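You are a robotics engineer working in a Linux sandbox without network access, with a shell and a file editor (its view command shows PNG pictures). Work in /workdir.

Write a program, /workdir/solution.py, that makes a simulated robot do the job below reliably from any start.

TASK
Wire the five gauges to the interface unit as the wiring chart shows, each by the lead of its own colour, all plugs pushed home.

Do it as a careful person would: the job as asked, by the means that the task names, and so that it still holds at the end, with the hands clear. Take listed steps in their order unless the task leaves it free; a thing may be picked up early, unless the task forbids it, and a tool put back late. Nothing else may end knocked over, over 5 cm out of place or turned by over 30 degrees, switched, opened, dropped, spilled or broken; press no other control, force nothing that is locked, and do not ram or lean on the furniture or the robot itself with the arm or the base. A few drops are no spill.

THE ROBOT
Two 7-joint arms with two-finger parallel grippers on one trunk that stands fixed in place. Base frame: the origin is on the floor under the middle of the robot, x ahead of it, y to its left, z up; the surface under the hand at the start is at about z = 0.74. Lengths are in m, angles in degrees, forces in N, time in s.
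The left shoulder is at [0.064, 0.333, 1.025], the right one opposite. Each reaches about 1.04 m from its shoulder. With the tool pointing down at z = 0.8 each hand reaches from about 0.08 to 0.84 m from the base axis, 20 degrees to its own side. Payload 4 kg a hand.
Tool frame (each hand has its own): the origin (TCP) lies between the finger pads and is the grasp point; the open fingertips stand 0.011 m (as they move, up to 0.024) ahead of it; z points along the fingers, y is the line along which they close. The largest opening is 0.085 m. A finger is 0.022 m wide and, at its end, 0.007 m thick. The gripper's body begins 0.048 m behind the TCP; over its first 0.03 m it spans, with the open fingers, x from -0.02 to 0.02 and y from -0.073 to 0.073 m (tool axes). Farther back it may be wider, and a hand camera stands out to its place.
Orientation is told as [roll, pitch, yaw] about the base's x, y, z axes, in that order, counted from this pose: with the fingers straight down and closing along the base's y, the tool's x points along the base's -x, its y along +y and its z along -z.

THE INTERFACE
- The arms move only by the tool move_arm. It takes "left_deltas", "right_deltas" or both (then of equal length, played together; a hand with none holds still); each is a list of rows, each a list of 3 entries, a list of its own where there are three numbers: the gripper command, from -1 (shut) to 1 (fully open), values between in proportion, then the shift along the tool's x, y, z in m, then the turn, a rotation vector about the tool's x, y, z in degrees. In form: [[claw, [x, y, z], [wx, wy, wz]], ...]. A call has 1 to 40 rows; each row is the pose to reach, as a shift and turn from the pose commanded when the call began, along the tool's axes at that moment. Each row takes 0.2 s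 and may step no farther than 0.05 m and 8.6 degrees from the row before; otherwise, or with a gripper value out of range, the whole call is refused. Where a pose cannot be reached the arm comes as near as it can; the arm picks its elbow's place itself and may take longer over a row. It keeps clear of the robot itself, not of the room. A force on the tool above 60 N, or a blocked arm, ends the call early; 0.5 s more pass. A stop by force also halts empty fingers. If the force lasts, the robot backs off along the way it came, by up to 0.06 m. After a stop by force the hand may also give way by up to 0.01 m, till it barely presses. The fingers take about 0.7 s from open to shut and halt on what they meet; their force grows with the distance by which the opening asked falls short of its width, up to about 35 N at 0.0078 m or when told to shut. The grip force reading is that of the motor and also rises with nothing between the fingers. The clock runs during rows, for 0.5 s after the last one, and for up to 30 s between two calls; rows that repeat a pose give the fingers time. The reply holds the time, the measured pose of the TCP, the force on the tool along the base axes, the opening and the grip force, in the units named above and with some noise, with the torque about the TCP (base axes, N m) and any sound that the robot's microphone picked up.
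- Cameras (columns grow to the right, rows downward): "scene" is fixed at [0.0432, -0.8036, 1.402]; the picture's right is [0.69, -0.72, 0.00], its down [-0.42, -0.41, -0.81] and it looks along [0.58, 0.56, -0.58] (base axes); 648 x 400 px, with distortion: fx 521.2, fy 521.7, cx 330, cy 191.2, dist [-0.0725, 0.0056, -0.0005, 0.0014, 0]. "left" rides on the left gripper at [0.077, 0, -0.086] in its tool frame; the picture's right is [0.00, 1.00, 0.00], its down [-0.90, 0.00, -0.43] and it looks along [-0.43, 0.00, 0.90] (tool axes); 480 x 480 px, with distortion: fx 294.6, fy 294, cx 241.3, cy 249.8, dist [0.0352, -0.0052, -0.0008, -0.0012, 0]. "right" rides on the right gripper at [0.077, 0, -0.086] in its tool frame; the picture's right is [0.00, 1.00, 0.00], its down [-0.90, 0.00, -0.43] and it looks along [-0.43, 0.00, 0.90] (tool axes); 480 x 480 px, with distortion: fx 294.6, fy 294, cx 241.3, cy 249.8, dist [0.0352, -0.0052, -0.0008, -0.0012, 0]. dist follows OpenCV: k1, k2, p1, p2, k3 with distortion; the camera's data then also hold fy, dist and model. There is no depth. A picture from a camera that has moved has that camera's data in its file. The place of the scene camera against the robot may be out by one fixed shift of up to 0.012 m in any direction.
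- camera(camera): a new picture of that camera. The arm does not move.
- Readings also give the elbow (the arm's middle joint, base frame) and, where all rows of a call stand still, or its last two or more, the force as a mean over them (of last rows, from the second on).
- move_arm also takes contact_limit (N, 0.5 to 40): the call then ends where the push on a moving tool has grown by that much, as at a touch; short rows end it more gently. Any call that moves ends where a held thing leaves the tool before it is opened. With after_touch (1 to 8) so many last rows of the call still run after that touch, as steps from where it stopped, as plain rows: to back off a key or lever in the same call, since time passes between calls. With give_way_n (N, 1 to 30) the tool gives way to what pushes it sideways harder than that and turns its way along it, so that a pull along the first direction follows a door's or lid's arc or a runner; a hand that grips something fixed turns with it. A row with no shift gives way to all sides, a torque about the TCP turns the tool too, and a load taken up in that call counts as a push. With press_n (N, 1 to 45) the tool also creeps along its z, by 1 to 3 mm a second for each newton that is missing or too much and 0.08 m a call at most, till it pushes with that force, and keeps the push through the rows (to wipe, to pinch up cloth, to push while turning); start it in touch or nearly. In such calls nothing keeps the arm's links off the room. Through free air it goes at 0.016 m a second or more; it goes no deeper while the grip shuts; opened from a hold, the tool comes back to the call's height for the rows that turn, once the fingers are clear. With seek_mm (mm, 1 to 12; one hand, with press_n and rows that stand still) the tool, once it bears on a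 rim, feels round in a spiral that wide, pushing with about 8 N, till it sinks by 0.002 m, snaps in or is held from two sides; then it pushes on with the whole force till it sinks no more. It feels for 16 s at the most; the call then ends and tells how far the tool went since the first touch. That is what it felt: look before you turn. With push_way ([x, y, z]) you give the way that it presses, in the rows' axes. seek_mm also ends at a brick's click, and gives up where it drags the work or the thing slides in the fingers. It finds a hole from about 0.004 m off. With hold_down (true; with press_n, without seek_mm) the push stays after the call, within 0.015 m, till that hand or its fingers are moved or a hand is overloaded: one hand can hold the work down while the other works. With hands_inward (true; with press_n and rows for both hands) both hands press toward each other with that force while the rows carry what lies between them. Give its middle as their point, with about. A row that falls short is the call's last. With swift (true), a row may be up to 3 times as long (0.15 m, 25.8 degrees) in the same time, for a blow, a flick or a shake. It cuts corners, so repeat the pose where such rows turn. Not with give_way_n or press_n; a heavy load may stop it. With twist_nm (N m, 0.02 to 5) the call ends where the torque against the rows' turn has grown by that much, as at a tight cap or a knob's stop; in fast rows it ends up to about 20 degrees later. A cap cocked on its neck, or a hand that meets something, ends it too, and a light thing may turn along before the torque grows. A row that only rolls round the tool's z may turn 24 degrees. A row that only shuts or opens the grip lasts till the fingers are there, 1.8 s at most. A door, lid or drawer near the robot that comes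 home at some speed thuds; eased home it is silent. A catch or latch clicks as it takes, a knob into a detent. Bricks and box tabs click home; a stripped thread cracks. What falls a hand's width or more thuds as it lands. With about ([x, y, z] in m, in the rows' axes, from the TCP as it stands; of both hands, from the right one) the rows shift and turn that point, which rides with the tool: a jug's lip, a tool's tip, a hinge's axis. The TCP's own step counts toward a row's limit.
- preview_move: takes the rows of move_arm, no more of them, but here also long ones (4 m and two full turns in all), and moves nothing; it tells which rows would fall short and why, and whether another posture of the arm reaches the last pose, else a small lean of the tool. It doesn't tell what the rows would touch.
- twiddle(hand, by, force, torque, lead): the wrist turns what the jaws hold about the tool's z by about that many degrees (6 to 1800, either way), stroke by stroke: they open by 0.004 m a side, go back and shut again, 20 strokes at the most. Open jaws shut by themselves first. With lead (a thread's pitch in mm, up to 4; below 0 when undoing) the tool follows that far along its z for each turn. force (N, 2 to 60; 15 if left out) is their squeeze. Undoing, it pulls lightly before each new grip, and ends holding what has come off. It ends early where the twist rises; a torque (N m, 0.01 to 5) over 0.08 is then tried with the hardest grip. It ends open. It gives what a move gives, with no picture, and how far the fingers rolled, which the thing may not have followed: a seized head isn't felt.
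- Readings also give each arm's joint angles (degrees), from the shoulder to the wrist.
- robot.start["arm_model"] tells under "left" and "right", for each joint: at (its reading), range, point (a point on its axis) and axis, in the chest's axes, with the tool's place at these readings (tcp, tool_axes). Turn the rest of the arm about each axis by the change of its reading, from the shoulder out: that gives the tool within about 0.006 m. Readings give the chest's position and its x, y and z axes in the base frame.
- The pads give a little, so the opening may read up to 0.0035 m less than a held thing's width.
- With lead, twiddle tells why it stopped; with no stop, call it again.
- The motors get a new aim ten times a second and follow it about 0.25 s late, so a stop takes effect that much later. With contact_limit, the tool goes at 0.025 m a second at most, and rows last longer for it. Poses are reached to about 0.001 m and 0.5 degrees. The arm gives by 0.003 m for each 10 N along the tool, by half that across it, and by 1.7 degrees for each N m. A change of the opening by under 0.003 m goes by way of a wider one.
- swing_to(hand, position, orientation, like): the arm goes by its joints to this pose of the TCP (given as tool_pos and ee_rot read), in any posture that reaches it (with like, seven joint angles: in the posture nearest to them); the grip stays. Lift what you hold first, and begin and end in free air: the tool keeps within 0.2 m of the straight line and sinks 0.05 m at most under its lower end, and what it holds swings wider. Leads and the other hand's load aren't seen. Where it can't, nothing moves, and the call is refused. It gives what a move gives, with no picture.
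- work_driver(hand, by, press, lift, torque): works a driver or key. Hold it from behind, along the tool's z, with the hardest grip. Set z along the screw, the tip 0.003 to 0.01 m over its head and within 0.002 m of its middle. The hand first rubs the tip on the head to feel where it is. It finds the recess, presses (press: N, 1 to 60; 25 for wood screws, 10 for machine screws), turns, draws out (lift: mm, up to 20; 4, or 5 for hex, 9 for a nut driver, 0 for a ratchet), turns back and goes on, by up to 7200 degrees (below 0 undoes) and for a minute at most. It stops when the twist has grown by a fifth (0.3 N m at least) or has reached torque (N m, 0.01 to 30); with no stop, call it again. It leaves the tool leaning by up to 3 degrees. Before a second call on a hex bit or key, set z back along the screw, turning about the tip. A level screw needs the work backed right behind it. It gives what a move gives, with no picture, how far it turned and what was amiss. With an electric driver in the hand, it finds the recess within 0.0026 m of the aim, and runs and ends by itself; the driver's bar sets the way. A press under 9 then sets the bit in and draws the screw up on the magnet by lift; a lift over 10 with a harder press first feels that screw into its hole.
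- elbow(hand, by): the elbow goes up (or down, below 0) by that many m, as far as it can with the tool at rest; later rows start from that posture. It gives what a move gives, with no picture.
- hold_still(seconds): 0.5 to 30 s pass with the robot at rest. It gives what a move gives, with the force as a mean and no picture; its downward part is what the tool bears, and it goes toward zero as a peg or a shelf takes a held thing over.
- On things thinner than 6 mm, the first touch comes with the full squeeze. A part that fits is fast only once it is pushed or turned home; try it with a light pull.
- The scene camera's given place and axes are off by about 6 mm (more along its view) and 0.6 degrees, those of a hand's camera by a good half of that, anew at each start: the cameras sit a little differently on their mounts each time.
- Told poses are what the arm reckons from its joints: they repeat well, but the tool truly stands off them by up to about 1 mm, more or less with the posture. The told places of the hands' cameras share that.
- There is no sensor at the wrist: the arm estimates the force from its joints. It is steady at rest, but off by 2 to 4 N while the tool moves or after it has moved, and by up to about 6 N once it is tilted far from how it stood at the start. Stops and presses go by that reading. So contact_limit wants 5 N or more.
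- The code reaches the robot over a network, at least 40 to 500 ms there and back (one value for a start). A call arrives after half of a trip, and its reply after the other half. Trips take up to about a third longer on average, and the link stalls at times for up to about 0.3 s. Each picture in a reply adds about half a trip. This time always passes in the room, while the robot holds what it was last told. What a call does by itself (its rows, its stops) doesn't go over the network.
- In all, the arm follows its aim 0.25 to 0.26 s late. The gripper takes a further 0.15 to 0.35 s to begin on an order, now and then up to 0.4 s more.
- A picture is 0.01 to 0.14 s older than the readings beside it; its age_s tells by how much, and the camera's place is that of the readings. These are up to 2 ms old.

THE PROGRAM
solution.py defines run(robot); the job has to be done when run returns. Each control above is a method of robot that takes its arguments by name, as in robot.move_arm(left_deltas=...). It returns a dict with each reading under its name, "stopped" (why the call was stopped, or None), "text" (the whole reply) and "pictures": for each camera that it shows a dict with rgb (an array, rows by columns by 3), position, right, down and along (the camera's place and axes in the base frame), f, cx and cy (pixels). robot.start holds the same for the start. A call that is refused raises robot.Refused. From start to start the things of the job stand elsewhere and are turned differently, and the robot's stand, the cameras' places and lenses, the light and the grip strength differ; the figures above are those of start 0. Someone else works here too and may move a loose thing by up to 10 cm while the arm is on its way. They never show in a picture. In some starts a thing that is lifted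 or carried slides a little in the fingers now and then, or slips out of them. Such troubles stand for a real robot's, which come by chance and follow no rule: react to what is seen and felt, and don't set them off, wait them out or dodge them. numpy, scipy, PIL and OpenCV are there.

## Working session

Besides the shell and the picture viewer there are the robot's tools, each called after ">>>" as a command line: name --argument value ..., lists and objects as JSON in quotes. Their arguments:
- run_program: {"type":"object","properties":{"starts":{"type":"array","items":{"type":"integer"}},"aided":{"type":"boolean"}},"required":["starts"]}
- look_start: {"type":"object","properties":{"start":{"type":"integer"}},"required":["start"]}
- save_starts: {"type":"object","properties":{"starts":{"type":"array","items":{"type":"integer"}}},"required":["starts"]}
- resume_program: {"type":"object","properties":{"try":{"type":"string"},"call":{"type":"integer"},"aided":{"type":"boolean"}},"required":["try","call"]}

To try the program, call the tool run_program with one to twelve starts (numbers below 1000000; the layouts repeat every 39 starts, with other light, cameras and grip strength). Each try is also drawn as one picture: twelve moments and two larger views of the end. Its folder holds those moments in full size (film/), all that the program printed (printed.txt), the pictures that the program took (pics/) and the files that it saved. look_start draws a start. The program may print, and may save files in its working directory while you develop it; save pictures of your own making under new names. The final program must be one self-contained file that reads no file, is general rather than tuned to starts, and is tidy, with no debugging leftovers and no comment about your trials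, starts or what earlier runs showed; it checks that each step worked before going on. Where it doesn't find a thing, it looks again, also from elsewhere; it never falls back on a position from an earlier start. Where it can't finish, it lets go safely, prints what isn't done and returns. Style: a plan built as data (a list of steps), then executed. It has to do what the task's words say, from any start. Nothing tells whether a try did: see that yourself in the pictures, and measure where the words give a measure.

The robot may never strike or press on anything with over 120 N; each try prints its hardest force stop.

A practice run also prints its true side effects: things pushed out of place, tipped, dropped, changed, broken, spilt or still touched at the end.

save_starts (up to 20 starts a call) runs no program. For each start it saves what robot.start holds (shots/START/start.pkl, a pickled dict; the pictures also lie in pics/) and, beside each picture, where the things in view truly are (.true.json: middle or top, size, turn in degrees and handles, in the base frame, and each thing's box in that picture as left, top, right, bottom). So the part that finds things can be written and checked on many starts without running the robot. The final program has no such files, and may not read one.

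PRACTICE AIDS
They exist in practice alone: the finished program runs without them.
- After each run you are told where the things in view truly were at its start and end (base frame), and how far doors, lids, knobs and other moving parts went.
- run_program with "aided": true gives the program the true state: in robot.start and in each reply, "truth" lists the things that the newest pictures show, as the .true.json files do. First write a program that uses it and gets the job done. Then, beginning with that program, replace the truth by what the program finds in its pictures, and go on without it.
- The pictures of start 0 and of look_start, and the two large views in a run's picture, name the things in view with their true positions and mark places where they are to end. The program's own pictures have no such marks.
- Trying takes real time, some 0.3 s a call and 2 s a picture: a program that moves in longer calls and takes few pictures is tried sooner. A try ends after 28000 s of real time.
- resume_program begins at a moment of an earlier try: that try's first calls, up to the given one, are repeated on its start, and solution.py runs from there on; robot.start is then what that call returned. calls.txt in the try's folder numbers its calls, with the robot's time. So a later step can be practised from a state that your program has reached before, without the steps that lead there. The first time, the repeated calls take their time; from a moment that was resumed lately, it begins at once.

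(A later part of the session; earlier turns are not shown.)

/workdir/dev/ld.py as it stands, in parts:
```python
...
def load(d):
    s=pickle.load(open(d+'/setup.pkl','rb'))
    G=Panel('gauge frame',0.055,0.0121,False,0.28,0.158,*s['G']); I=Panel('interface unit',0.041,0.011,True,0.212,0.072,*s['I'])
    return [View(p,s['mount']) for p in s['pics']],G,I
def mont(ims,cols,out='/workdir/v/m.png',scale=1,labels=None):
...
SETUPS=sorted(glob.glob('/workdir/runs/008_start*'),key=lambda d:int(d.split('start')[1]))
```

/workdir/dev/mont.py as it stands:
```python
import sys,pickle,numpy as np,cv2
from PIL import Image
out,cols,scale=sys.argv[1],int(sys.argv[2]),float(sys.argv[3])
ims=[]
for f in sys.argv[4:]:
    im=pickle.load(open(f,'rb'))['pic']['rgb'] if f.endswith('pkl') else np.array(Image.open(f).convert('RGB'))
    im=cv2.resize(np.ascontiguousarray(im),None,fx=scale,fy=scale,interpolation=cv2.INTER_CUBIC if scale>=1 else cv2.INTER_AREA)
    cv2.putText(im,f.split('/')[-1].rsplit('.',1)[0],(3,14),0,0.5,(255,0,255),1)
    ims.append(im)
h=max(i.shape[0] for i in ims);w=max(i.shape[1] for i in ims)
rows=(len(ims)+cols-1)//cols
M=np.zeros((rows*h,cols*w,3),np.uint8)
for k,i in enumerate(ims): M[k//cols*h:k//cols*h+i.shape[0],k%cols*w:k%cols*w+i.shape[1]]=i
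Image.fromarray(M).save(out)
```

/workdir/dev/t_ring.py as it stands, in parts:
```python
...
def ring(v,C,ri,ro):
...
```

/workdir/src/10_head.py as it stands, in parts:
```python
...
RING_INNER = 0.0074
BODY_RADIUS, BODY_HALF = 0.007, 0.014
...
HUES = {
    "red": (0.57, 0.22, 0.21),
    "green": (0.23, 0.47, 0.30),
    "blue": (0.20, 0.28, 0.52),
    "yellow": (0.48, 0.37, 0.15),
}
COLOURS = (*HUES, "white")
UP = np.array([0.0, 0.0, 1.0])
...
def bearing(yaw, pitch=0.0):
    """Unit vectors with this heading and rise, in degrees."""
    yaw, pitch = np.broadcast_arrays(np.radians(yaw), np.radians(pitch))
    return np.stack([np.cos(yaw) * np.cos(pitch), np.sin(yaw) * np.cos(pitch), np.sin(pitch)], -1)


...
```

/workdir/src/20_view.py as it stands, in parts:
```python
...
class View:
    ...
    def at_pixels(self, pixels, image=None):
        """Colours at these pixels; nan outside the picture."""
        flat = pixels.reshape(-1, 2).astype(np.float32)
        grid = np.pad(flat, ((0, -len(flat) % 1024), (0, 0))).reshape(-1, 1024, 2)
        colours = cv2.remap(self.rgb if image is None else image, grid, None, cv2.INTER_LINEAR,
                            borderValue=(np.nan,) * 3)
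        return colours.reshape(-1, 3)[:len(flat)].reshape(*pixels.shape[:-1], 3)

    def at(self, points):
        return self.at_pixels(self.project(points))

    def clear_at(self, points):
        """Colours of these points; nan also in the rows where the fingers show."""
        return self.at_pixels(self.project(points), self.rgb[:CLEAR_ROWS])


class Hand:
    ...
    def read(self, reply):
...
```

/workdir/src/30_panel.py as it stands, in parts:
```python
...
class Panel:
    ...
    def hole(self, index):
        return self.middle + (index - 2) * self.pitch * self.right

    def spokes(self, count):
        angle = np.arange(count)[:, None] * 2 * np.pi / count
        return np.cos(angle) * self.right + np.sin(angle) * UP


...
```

View /workdir/v/m.png

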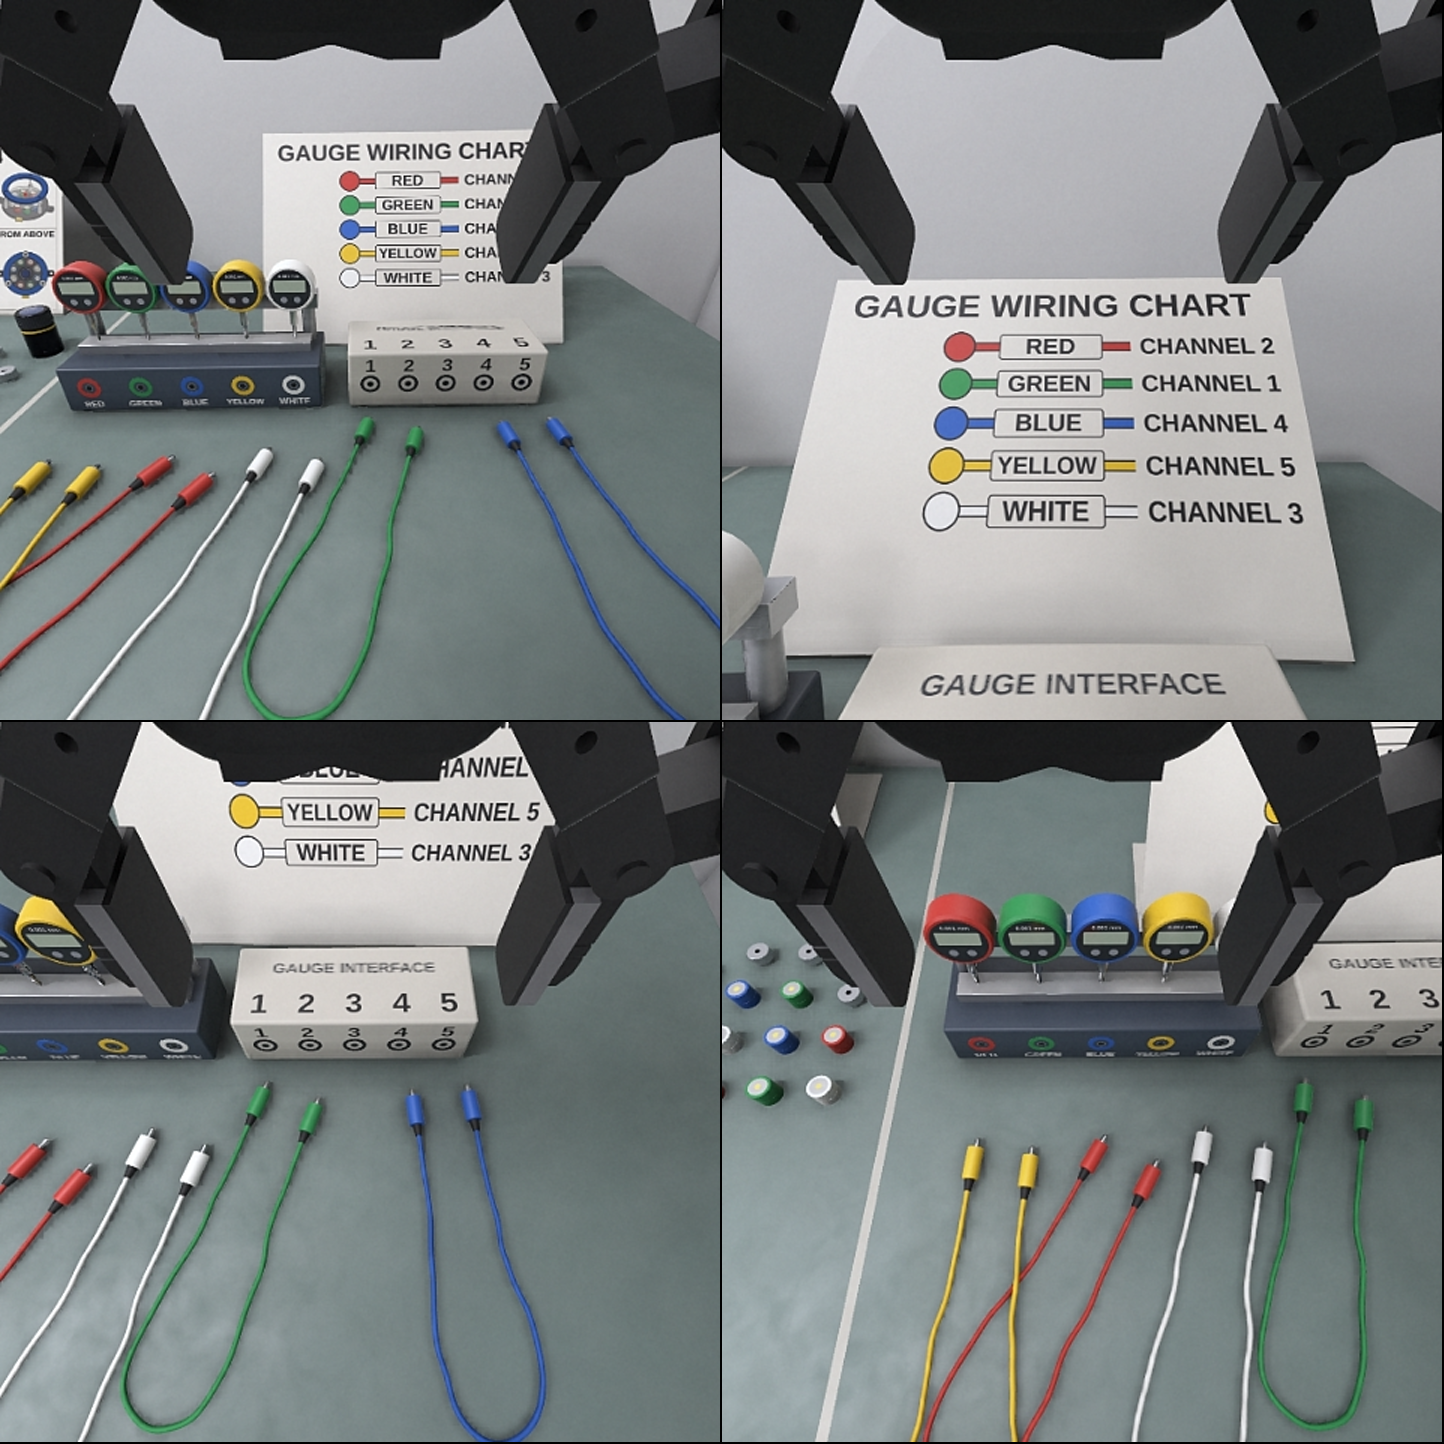

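View /workdir/start0/pics/000_scene.png

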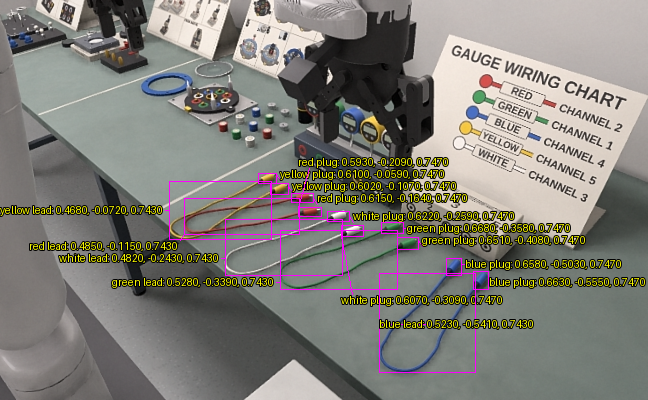

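```bash
cd /workdir && python3 -c "
exec(open('dev/ld.py').read())
ims=[]
for d in SETUPS[:6]:
    V,G,I=load(d)
    u=np.arange(-0.11,0.11,0.0005); w=np.arange(0.045,-0.02,-0.0005)
    P=I.middle+u[None,:,None]*I.right+w[:,None,None]*UP
    ims+=[V[k].at(P) for k in (4,5,6)]
mont(ims,3)
"
```

```text
(no output)
```

View /workdir/v/m.png

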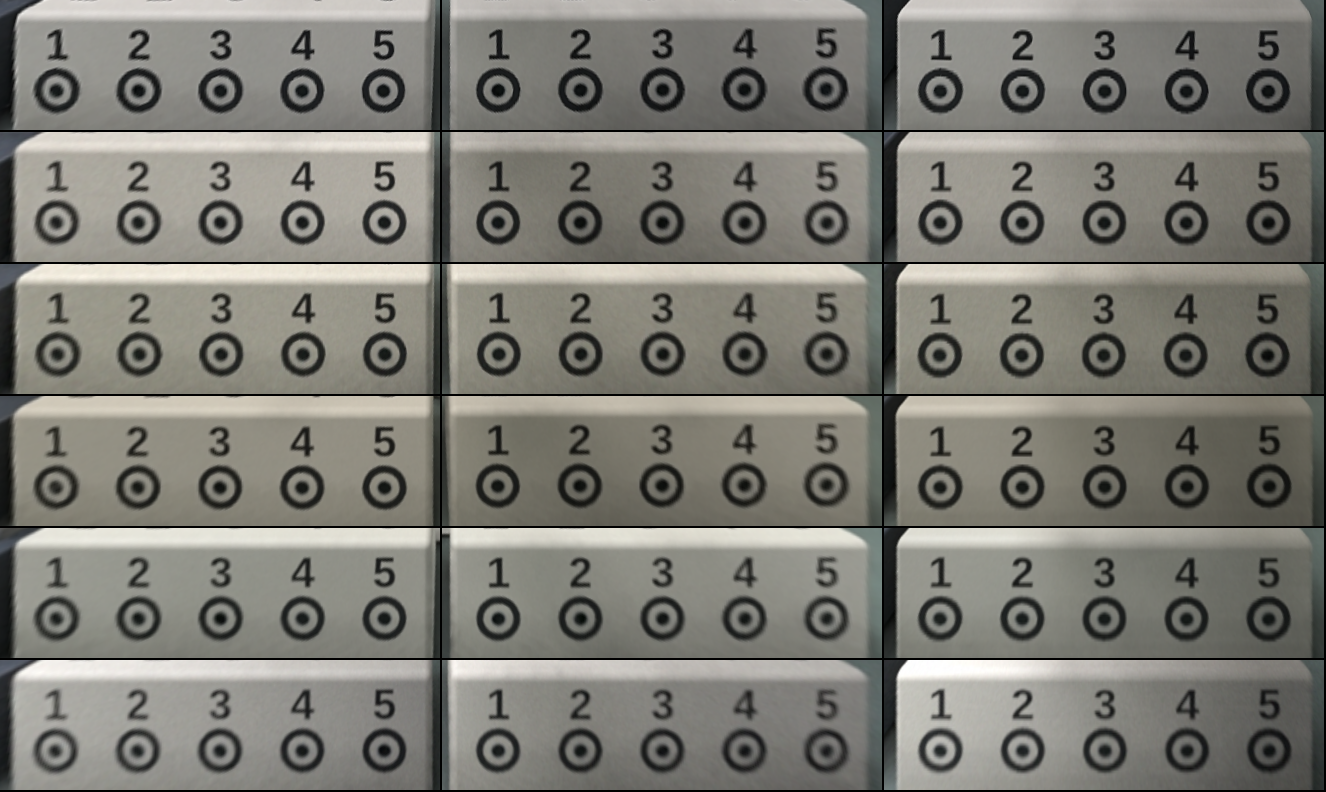

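```bash
cd /workdir && cat > src/40_chart.py <<'EOF'
# ---------------------------------------------------------------- chart

def hue_misfit(colours, name):
    """How far colours, balanced on something grey, are from a lead's hue."""
    shares = colours / (colours.sum(-1, keepdims=True) + 1e-6)
    return np.linalg.norm(shares - np.array(HUES.get(name, (1 / 3,) * 3)), axis=-1)


def read_gauge_sockets(views, gauges):
    """Which socket of the gauge frame belongs to each colour, by the colour of its ring."""
    rim = gauges.spokes(24) * (RING_INNER + gauges.ring_outer) / 2
    rings = np.array([np.nanmedian(np.concatenate([view.clear_at(gauges.hole(index) + rim) for view in views]), 0)
                      for index in range(5)])
    white = rings[rings.min(1).argmax()]
    _, sockets = optimize.linear_sum_assignment([hue_misfit(rings / white, name) for name in COLOURS])
    return dict(zip(COLOURS, sockets.tolist()))


def chart_marks(view):
    """Pixels of the disc and of the bar in each coloured row of the chart, or None."""
    paper = ndimage.grey_closing(cv2.GaussianBlur(view.rgb, (0, 0), 1.5), (45, 45, 1))
    balanced = cv2.GaussianBlur(view.rgb, (0, 0), 0.8) / np.maximum(paper, 1)
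    nearest = np.argmin([hue_misfit(balanced, name) for name in COLOURS], 0)
    on_paper = paper.min(-1) > 0.6 * np.percentile(paper.min(-1), 90)
    options = []
    for number in range(len(HUES)):
        mask = (on_paper & (nearest == number) & (balanced.max(-1) > 0.4)).astype(np.uint8)
        thickness = cv2.distanceTransform(mask, cv2.DIST_L2, 5)
        labels, count = ndimage.label(thickness > 1.5)
        blobs = []
        for label in range(1, count + 1):
            radius = thickness[labels == label].max()
            core = (labels == label) & (thickness > 0.6 * radius)
            blobs.append((np.argwhere(core).mean(0)[::-1], radius))
        options.append([(disc, bar) for (disc, radius), (bar, slim) in itertools.permutations(blobs, 2)
                        if slim < 0.6 * radius and 7 < (disc[0] - bar[0]) / radius < 14
                        and abs(disc[1] - bar[1]) < 3 * radius])
    for marks in map(np.array, itertools.product(*options)):
        heights = marks[:, 0, 1]
        spacing = max(np.median(np.diff(np.sort(heights))), 1.0)
        rows = np.round((heights.max() - heights) / spacing)
        layout = np.array([[(0.0, row), (1.0, row)] for row in rows]).reshape(-1, 1, 2)
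        warp = cv2.findHomography(layout, marks.reshape(-1, 1, 2))[0] if len(set(rows)) == len(HUES) else None
        if warp is not None and np.abs(cv2.perspectiveTransform(layout, warp) - marks.reshape(-1, 1, 2)).max() < 2.5:
            return rows, warp
    return None
EOF
python3 -c "
exec(open('dev/ld.py').read())
ims=[]
for d in SETUPS:
    V,G,I=load(d)
    t=time.time(); r=chart_marks(V[7]); print(d[-3:],read_gauge_sockets(V[:4],G),r and r[0],round(time.time()-t,2))
    if r:
        u=np.arange(-0.2,2.2,1/200); w=np.arange(-0.6,4.6,1/48)
        P=np.stack(np.meshgrid(u,w),-1)
        ims.append(V[7].at_pixels(cv2.perspectiveTransform(P,r[1])))
mont(ims,3)
"
```

```text
rt0 {'red': 0, 'green': 1, 'blue': 2, 'yellow': 3, 'white': 4} [0. 1. 2. 3.] 0.12
rt3 {'red': 0, 'green': 1, 'blue': 2, 'yellow': 3, 'white': 4} [0. 1. 2. 3.] 0.11
rt7 {'red': 0, 'green': 1, 'blue': 2, 'yellow': 3, 'white': 4} [0. 1. 2. 3.] 0.11
rt8 {'red': 0, 'green': 1, 'blue': 2, 'yellow': 3, 'white': 4} [0. 1. 2. 3.] 0.11
t11 {'red': 0, 'green': 1, 'blue': 2, 'yellow': 3, 'white': 4} [0. 1. 2. 3.] 0.11
t12 {'red': 0, 'green': 1, 'blue': 2, 'yellow': 3, 'white': 4} [0. 1. 2. 3.] 0.11
t17 {'red': 0, 'green': 1, 'blue': 2, 'yellow': 3, 'white': 4} [0. 1. 2. 3.] 0.11
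t24 {'red': 0, 'green': 1, 'blue': 2, 'yellow': 3, 'white': 4} [0. 1. 2. 3.] 0.12
t25 {'red': 0, 'green': 1, 'blue': 2, 'yellow': 3, 'white': 4} [0. 1. 2. 3.] 0.11
t30 {'red': 0, 'green': 1, 'blue': 2, 'yellow': 3, 'white': 4} [0. 1. 2. 3.] 0.11
t32 {'red': 0, 'green': 1, 'blue': 2, 'yellow': 3, 'white': 4} [0. 1. 2. 3.] 0.11
t33 {'red': 0, 'green': 1, 'blue': 2, 'yellow': 3, 'white': 4} [0. 1. 2. 3.] 0.11
```

View /workdir/v/m.png

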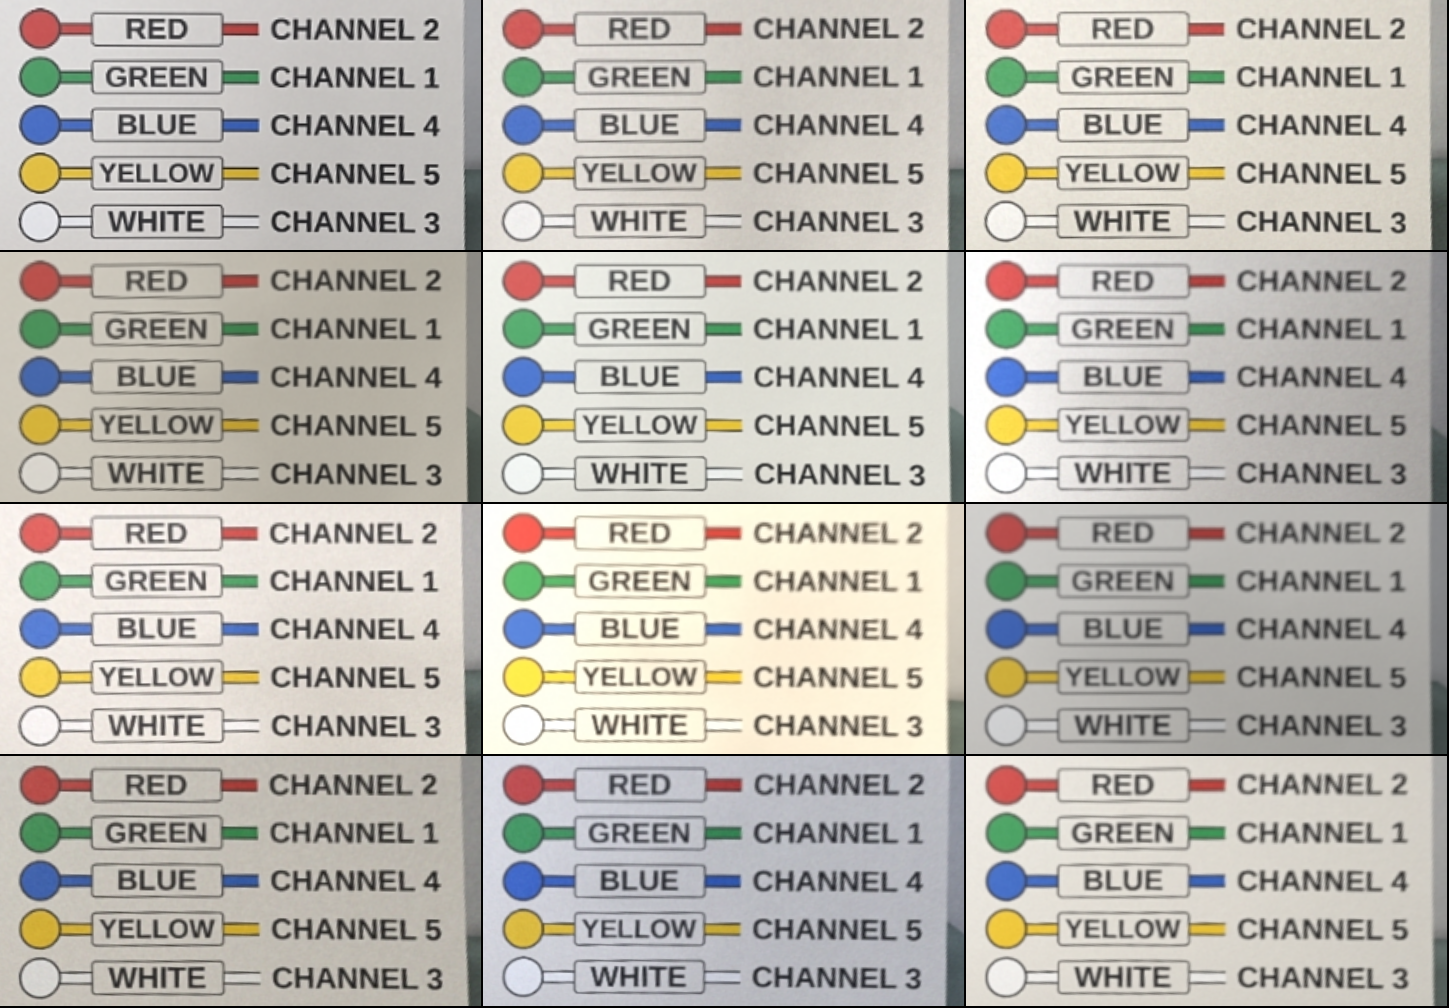

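```bash
cd /workdir && python3 - <<'EOF'
s=open('src/40_chart.py').read()
s=s.replace('''def chart_marks(view):
    """Pixels of the disc and of the bar in each coloured row of the chart, or None."""''','''def find_chart(view):
    """The row of each hue and the warp from (column, row) to pixels, or None.

    A row of the chart has a coloured disc at column 0 and a coloured bar at column 1.
    """''')
s+='''

def read_chart(view, label_view, interface):
    """The interface socket for each colour: the one labelled like the end of its row.  None if unclear."""
    chart = find_chart(view)
    if chart is None:
        return None
    rows, warp = chart
    across, down = np.meshgrid(np.arange(-16, 17), np.arange(-19, 20))
    patch = 0.0005 * (across[..., None] * interface.right + (45 - down[..., None]) * UP)
    labels = [label_view.at(interface.hole(index) + patch).mean(-1) for index in range(5)]
    across, down = np.meshgrid(np.arange(-30, 31), np.arange(-29, 30))
    likeness = []
    for row in rows:
        end = view.at_pixels(cv2.perspectiveTransform(np.dstack([1.955 + across / 294, row + down / 68.5]), warp))
        likeness.append([cv2.matchTemplate(np.nan_to_num(end.mean(-1)), np.nan_to_num(label),
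                                           cv2.TM_CCOEFF_NORMED).max() for label in labels])
    sockets = np.argmax(likeness, 1).tolist()
    left_over = set(range(5)) - set(sockets)
    if len(left_over) > 1 or np.max(likeness, 1).min() < 0.7:
        return None
    return dict(zip(COLOURS, [*sockets, *left_over]))


'''
open('src/40_chart.py','w').write(s)
EOF
python3 -c "
exec(open('dev/ld.py').read())
am=np.argmax
def spy(a,*k):
    if np.shape(a)==(4,5): print(np.sort(a,1)[:,-2:].round(2).ravel(),end=' ')
    return am(a,*k)
np.argmax=spy
for d in SETUPS:
    V,G,I=load(d)
    print(read_chart(V[7],V[6],I), read_chart(V[0],V[6],I), read_chart(V[9],V[6],I))
"; python3 dev/mont.py v/m.png 3 1 runs/005_start0/{a,b,c,d,e,f,g,h,k}.pkl; cat dev/e3.py | head -70
```

```text
[0.75 0.94 0.69 0.95 0.59 0.96 0.72 0.95] [0.38 0.43 0.31 0.44 0.32 0.37 0.2  0.23] {'red': 1, 'green': 0, 'blue': 3, 'yellow': 4, 'white': 2} None None
[0.75 0.94 0.71 0.96 0.64 0.96 0.72 0.94] [0.36 0.37 0.2  0.34 0.35 0.39 0.67 0.88] {'red': 1, 'green': 0, 'blue': 3, 'yellow': 4, 'white': 2} None None
[0.75 0.96 0.71 0.97 0.6  0.95 0.72 0.96] [0.14 0.19 0.26 0.32 0.57 0.75 0.7  0.93] {'red': 1, 'green': 0, 'blue': 3, 'yellow': 4, 'white': 2} None None
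[0.76 0.95 0.71 0.96 0.64 0.97 0.72 0.97] [0.24 0.37 0.65 0.93 0.63 0.93 0.69 0.93] {'red': 1, 'green': 0, 'blue': 3, 'yellow': 4, 'white': 2} None None
[0.76 0.96 0.72 0.97 0.62 0.96 0.73 0.96] {'red': 1, 'green': 0, 'blue': 3, 'yellow': 4, 'white': 2} None None
[0.74 0.94 0.7  0.94 0.62 0.95 0.71 0.95] [0.3  0.32 0.08 0.13 0.25 0.36 0.41 0.51] {'red': 1, 'green': 0, 'blue': 3, 'yellow': 4, 'white': 2} None None
[0.76 0.96 0.68 0.96 0.62 0.96 0.71 0.96] {'red': 1, 'green': 0, 'blue': 3, 'yellow': 4, 'white': 2} None None
[0.74 0.93 0.72 0.93 0.6  0.94 0.71 0.95] {'red': 1, 'green': 0, 'blue': 3, 'yellow': 4, 'white': 2} None None
[0.75 0.94 0.73 0.94 0.61 0.95 0.71 0.95] {'red': 1, 'green': 0, 'blue': 3, 'yellow': 4, 'white': 2} None None
[0.74 0.94 0.7  0.94 0.57 0.94 0.73 0.95] {'red': 1, 'green': 0, 'blue': 3, 'yellow': 4, 'white': 2} None None
[0.73 0.95 0.71 0.96 0.6  0.96 0.74 0.96] {'red': 1, 'green': 0, 'blue': 3, 'yellow': 4, 'white': 2} None None
[0.73 0.94 0.72 0.94 0.61 0.94 0.71 0.94] [0.22 0.35 0.33 0.33 0.31 0.36 0.31 0.32] {'red': 1, 'green': 0, 'blue': 3, 'yellow': 4, 'white': 2} None None
def say(H,tag):
    r=H.r
    extra=[l for l in r['text'].split('\n') if not l.startswith(('left','right','chest','time'))]
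    print(tag, r['time'], H.p, r[H.side+'_ee_rot'], r[H.side+'_joint angles'], r[H.side+'_elbow'], H.force, extra)
def run(robot):
    R = Hand(robot, 'right'); L = Hand(robot, 'left')
    L.go([0.33, 0.30, 1.10],axes(20,0)); say(L,'left')
    R.go([0.52,-0.35,1.02],axes(0,50)); say(R,'pre')
    R.take(robot.swing_to(hand='right',position=[0.52,-0.35,1.02],orientation=[0,-50,0],like=[-76,31,-96,133,-76,-35,-93])); say(R,'swing')
    snap(robot,'right','chart')
    print(robot.preview_move(right_deltas=[[1,[0,0,0.05],[0,0,0]]]))
    print(robot.preview_move(right_deltas=[[1,[0,0,0.9],[0,0,0]]]))
    R.go([0.45,-0.35,0.98],axes(0,32)); say(R,'over'); snap(robot,'right','over')
    for k,y in enumerate((-0.55,-0.35,-0.15)):
        R.go([0.58,y,0.97],axes(0,0)); say(R,'top'); snap(robot,'right','top%d'%k)
    for p,yaws in (([0.58,-0.05,0.93],(0,-45,45,90,0)),([0.68,-0.06,0.95],(0,)),([0.45,-0.1,0.83],(0,-45,45,0)),([0.45,-0.35,0.83],(0,-45,-90,45,90,0)),([0.58,-0.62,0.83],(0,-45,-90,45,90,0)),([0.69,-0.63,0.88],(0,))):
        for yaw in yaws:
            R.go(p,axes(yaw,15)); say(R,str(p)+str(yaw))
```

View /workdir/v/m.png

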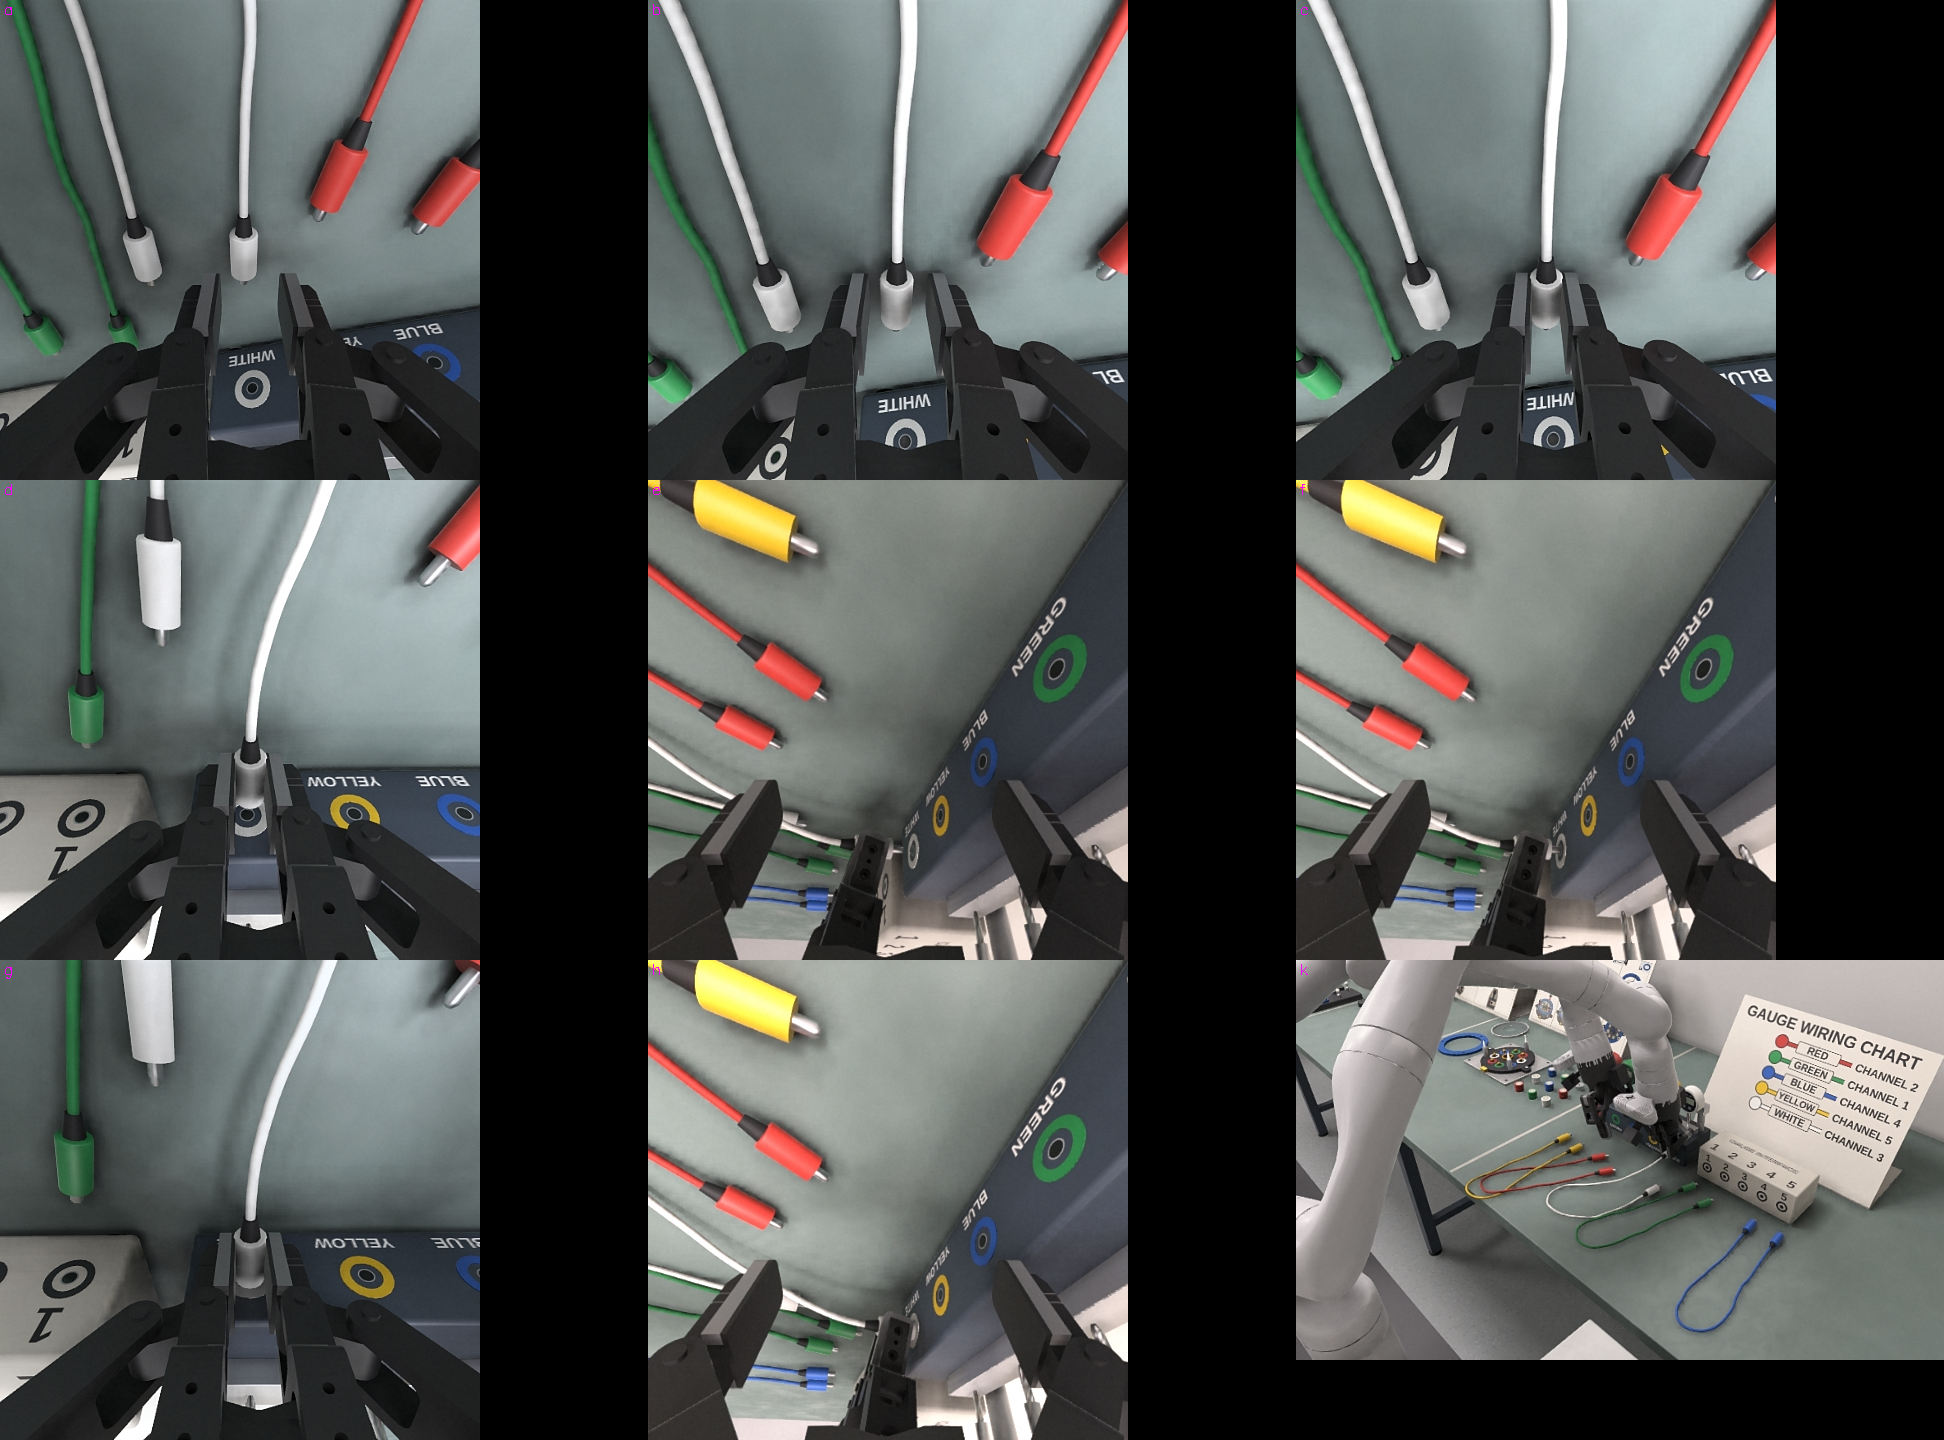

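```bash
cd /workdir && sed -i 's/np.max(likeness, 1).min() < 0.7:/np.max(likeness, 1).min() < 0.82:/' src/40_chart.py && python3 - <<'EOF'
s=open('src/30_panel.py').read()
s=s.replace('''    def spokes(self, count):''','''    def gap(self, points):
        """Level distance of points from the box and all that lies behind it."""
        offset = points - self.middle
        return np.maximum(-offset @ self.inward, np.abs(offset @ self.right) - self.width / 2)

    def spokes(self, count):''')
open('src/30_panel.py','w').write(s)
EOF
cat > src/50_plug.py <<'EOF'
# ---------------------------------------------------------------- plugs

@dataclass
class Plug:
    colour: str
    middle: np.ndarray
    yaw: float
    pitch: float = 0.0
    score: float = 0.0

    @property
    def axis(self):
        return bearing(self.yaw, self.pitch)


def patch(along, across, yaw):
    """Level offsets of a grid of points laid along a heading, or along each of several."""
    along, across = (grid.reshape(-1, 1) for grid in np.meshgrid(along, across))
    yaw = np.asarray(yaw, float)[..., None]
    return along * bearing(yaw) + across * bearing(yaw + 90)


class BenchMap:
    """What one picture shows on the bench before the boxes, as layers with a cell for each millimetre."""

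    def __init__(self, view, bench, panels, middle, reach):
        steps = np.arange(-reach, reach, 0.001)
        self.origin = np.array([middle[0] - reach, middle[1] - reach, bench + BODY_RADIUS])
        self.points = np.stack(np.meshgrid(middle[0] + steps, middle[1] + steps, self.origin[2:],
                                           indexing="ij"), -1)[:, :, 0]
        rgb = view.clear_at(self.points)
        on_bench = self.points + (self.points - view.position) * BODY_RADIUS / (view.position[2] - self.origin[2])
        self.seen = np.isfinite(rgb[..., 0]) & np.all([panel.gap(on_bench) > 0.002 for panel in panels], 0)
        rgb = np.where(self.seen[..., None], rgb, 0) + np.float32(1)
        ground = np.median(rgb[self.seen], 0) if self.seen.any() else np.ones(3, np.float32)
        for most in (1.3, 1.2, 1.12):
            light = (rgb / ground).mean(-1)
            bare = self.seen & (hue_misfit(rgb / ground, "white") < 0.04) & (light > 0.6) & (light < most)
            weight = bare[..., None] * np.ones(3, np.float32)
            ground = (cv2.blur(rgb * weight, (45, 45)) + 0.01 * ground) / (cv2.blur(weight, (45, 45)) + 0.01)
        balanced = rgb / ground
        misfits = np.array([hue_misfit(balanced, name) for name in COLOURS])
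        nearest, lit = misfits.argmin(0), balanced.max(-1) > 0.45
        self.layers = {name: (nearest == number) & lit for number, name in enumerate(COLOURS)}
        headroom = np.clip(255 - ground.min(-1), 20, 0.55 * ground.min(-1))
        self.layers["white"] &= rgb.min(-1) - ground.min(-1) > 0.4 * headroom
        self.layers["lead"] = np.any(list(self.layers.values()), 0)
        self.layers["dark"] = self.seen & (balanced.max(-1) < 0.65) & ~self.layers["lead"]
        self.layers["seen"] = self.seen

    def share(self, layer, points):
        """The share of each set of points that lies in a layer."""
        cells = np.rint((points[..., :2] - self.origin[:2]) / 0.001).astype(int)
        inside = np.all((cells >= 0) & (cells < len(self.seen)), -1)
        cells = cells * inside[..., None]
        return (self.layers[layer][cells[..., 0], cells[..., 1]] & inside).mean(-1)

    def plugs(self, colour):
        """Plugs lying here: a coloured body, a dark boot and a cable in one line."""
        thick = cv2.blur(self.layers[colour].astype(np.float32), (13, 13)) > 0.5
        booted = cv2.dilate(cv2.erode(self.layers["dark"].astype(np.uint8), np.ones((3, 3))), np.ones((41, 41)))
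        places = self.points[::2, ::2][(thick & (booted > 0))[::2, ::2]]
        yaws = np.arange(-180, 180, 6)

        def share(layer, along, across):
            return np.array([self.share(layer, places[:, None] + patch(along, across, yaw) / 1000) for yaw in yaws])

        body = share(colour, np.linspace(-12, 12, 7), (-5, 0, 5))
        boot = share("dark", (-21, -19, -17), (-2, 0, 2))
        cable = np.max([share(colour, (-36, -32, -28), side) for side in (-1.5, 0, 1.5)], 0)
        spill = share(colour, (-10, 0, 10), (-10, 10)) + share(colour, (-20, 20), (-6, 6))
        score = body * (0.3 + 0.5 * boot + 0.2 * cable) - 0.15 * spill
        found = []
        for cell in np.argsort(-score.max(0)):
            best = score[:, cell].argmax()
            if score[best, cell] > 0.45 and all(np.linalg.norm(places[cell] - plug.middle) > 0.013 for plug in found):
                found.append(Plug(colour, places[cell], float(yaws[best]), score=score[best, cell]))
        return found


EOF
cat >> dev/ld.py <<'EOF'
def truth_start(n):
    out=[]
    for f in glob.glob('/workdir/shots/%d/pics/*.true.json'%n):
        for t in json.load(open(f))['things']:
            if t['name'].endswith('plug') and not any(t['name']==o['name'] and t['centre']==o['centre'] for o in out): out.append(t)
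    return out
PAL=dict(red=(255,0,0),green=(0,200,0),blue=(40,80,255),yellow=(255,220,0),white=(255,255,255),dark=(0,0,0))
def draw_map(m,plugs=()):
    im=np.where(m.seen[...,None],110,60)*np.ones(3); im=im.astype(np.uint8)
    for k,c in PAL.items(): im[m.layers[k]]=c
    for p in plugs:
        a=((p.middle-m.origin)[:2]*1000)[::-1]; b=a+p.axis[:2][::-1]*25
        cv2.line(im,tuple(np.rint(a).astype(int).tolist()),tuple(np.rint(b).astype(int).tolist()),(255,0,255),1)
    return im[::-1,::-1]
EOF
python3 -c "
exec(open('dev/ld.py').read())
ims=[]
for d in SETUPS:
    V,G,I=load(d); n=int(d.split('start')[1]); T=truth_start(n)
    for k in (9,8):
        t=time.time(); m=BenchMap(V[k],0.74,(G,I),V[k].position+[0.02,0,0],0.3); t1=time.time()-t
        P=[p for c in COLOURS for p in m.plugs(c)]
        o=[]
        for p in P:
            c=[x for x in T if x['name'].startswith(p.colour)]
            e=min([(np.linalg.norm(x['centre']-p.middle),x['yaw']) for x in c],default=(9,0))
            o.append('%s%.2f/%d/%d'%(p.colour[0],p.score,e[0]*1e3,(p.yaw-e[1]-90+90)%180-90))
        print(n,k,round(t1,1),round(time.time()-t,1),' '.join(o))
        if k==9: ims.append(draw_map(m,P)[90:480])
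mont(ims,3,scale=0.8)
"
```

```text
0 9 0.3 0.5 r1.00/5/0 r1.00/4/-5 g1.00/5/-6 g1.00/4/0 y1.00/3/-6 y1.00/3/-6 w1.00/4/-1 w1.00/6/-7
0 8 0.3 0.4 r1.00/0/0 r0.74/3/13 g1.00/3/0 g1.00/2/0 b1.00/3/-5 b1.00/3/1 w1.00/3/5 w1.00/2/-1
3 9 0.3 0.4 r1.00/2/-4 r1.00/2/0 g1.00/1/-3 g0.46/540/-51 y1.00/1/1 y1.00/1/-1 w1.00/3/-2 w1.00/3/-3 w0.46/413/-75
3 8 0.3 0.5 r1.00/2/-4 r1.00/0/6 g1.00/1/-3 g1.00/2/-3 b1.00/2/-1 b0.81/0/5 y1.00/1/1 w1.00/2/-2 w1.00/0/3
7 9 0.3 0.4 r1.00/1/-6 r1.00/1/0 g0.94/0/-1 g0.63/1/-6 y1.00/2/-3 y1.00/1/3 w1.00/3/-3 w1.00/2/-3 w0.59/386/51 w0.50/439/69
7 8 0.3 0.4 r1.00/2/0 r1.00/0/0 g1.00/1/-1 g1.00/2/0 b1.00/1/-5 b0.94/1/-5 w1.00/2/3 w0.90/0/3
8 9 0.3 0.4 r1.00/5/0 r1.00/4/3 g1.00/6/-2 g1.00/5/-3 y1.00/3/2 y1.00/2/2 w1.00/5/-1 w1.00/6/-2 w0.46/426/77
8 8 0.2 0.4 r1.00/5/3 r0.90/4/0 g1.00/3/-2 g1.00/5/3 b1.00/4/-2 b1.00/4/2 w1.00/7/4 w0.95/3/5
11 9 0.2 0.4 r1.00/2/-8 r1.00/1/-2 g1.00/1/-7 g1.00/0/-7 y1.00/2/1 y1.00/2/1 w1.00/1/0 w1.00/4/-6 w0.60/356/72
11 8 0.2 0.4 r1.00/2/-2 r1.00/1/-2 g1.00/1/-1 g1.00/2/-1 b1.00/2/-2 b1.00/0/4 w1.00/3/0 w1.00/3/0
12 9 0.2 0.4 r1.00/3/-3 r1.00/2/-3 g1.00/2/-2 y1.00/3/1 y1.00/2/1 w1.00/3/-6 w0.93/2/0 w0.50/510/-90
12 8 0.2 0.4 r0.90/4/3 r0.78/2/3 g1.00/2/4 g1.00/2/-2 b1.00/0/0 b1.00/2/0 w1.00/2/0 w1.00/1/6 w0.58/151/-42 w0.57/165/-78 w0.51/170/-36 w0.49/154/-78
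17 9 0.2 0.4 r1.00/3/2 r1.00/3/-4 g1.00/4/-6 g0.54/7/-1 y1.00/2/-2 y1.00/2/-2 w1.00/2/-4 w1.00/1/-2
17 8 0.2 0.4 r1.00/2/-4 r1.00/1/-4 g1.00/2/0 g1.00/1/-1 b1.00/3/-2 b1.00/2/-2 w1.00/2/2 w1.00/2/4
24 9 0.2 0.4 r1.00/1/-2 r1.00/2/-2 g1.00/1/1 g1.00/1/3 y1.00/1/8 y1.00/2/-4 w1.00/3/3 w1.00/2/-3
24 8 0.2 0.4 r1.00/2/4 r1.00/1/-2 g1.00/0/1 g1.00/1/-3 b1.00/2/-3 b1.00/3/-2 w1.00/0/3 w1.00/1/3
25 9 0.2 0.4 r1.00/3/-4 r1.00/4/1 g1.00/3/-1 g1.00/4/-7 y1.00/4/-1 y1.00/4/3 w1.00/4/0 w1.00/2/-3
25 8 0.2 0.4 r1.00/2/-4 r1.00/2/1 g1.00/2/-1 g1.00/3/-1 b1.00/3/-2 b1.00/3/-2 w1.00/2/0 w1.00/3/3
30 9 0.2 0.4 r1.00/2/-2 r1.00/3/1 g1.00/1/-5 g1.00/1/-3 y1.00/1/-2 y1.00/1/2 w1.00/1/0 w1.00/2/-4 w0.64/450/68 w0.46/503/62
30 8 0.3 0.4 r1.00/3/7 r0.95/1/-2 g1.00/1/1 g1.00/2/3 b1.00/2/-3 b1.00/1/-3 w1.00/1/0 w1.00/1/2
32 9 0.3 0.4 r1.00/0/-1 r1.00/0/-7 g1.00/1/0 g1.00/0/-6 y1.00/0/-2 y1.00/0/-2 w1.00/1/-2 w1.00/1/-2 w0.46/440/46
32 8 0.3 0.4 r1.00/0/-1 r1.00/1/-1 g1.00/1/0 g1.00/2/0 b1.00/2/-2 b1.00/1/-2 w1.00/3/4 w1.00/2/4
33 9 0.3 0.4 r1.00/0/-2 r1.00/1/-1 g1.00/1/-4 g1.00/3/-4 y1.00/0/1 y1.00/0/1 w1.00/0/-6 w1.00/2/3 w0.59/354/75
33 8 0.3 0.5 r1.00/0/-2 r1.00/1/5 g1.00/1/2 g1.00/1/-4 b1.00/1/-3 b1.00/0/-3 w1.00/2/9 w0.95/2/6
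```

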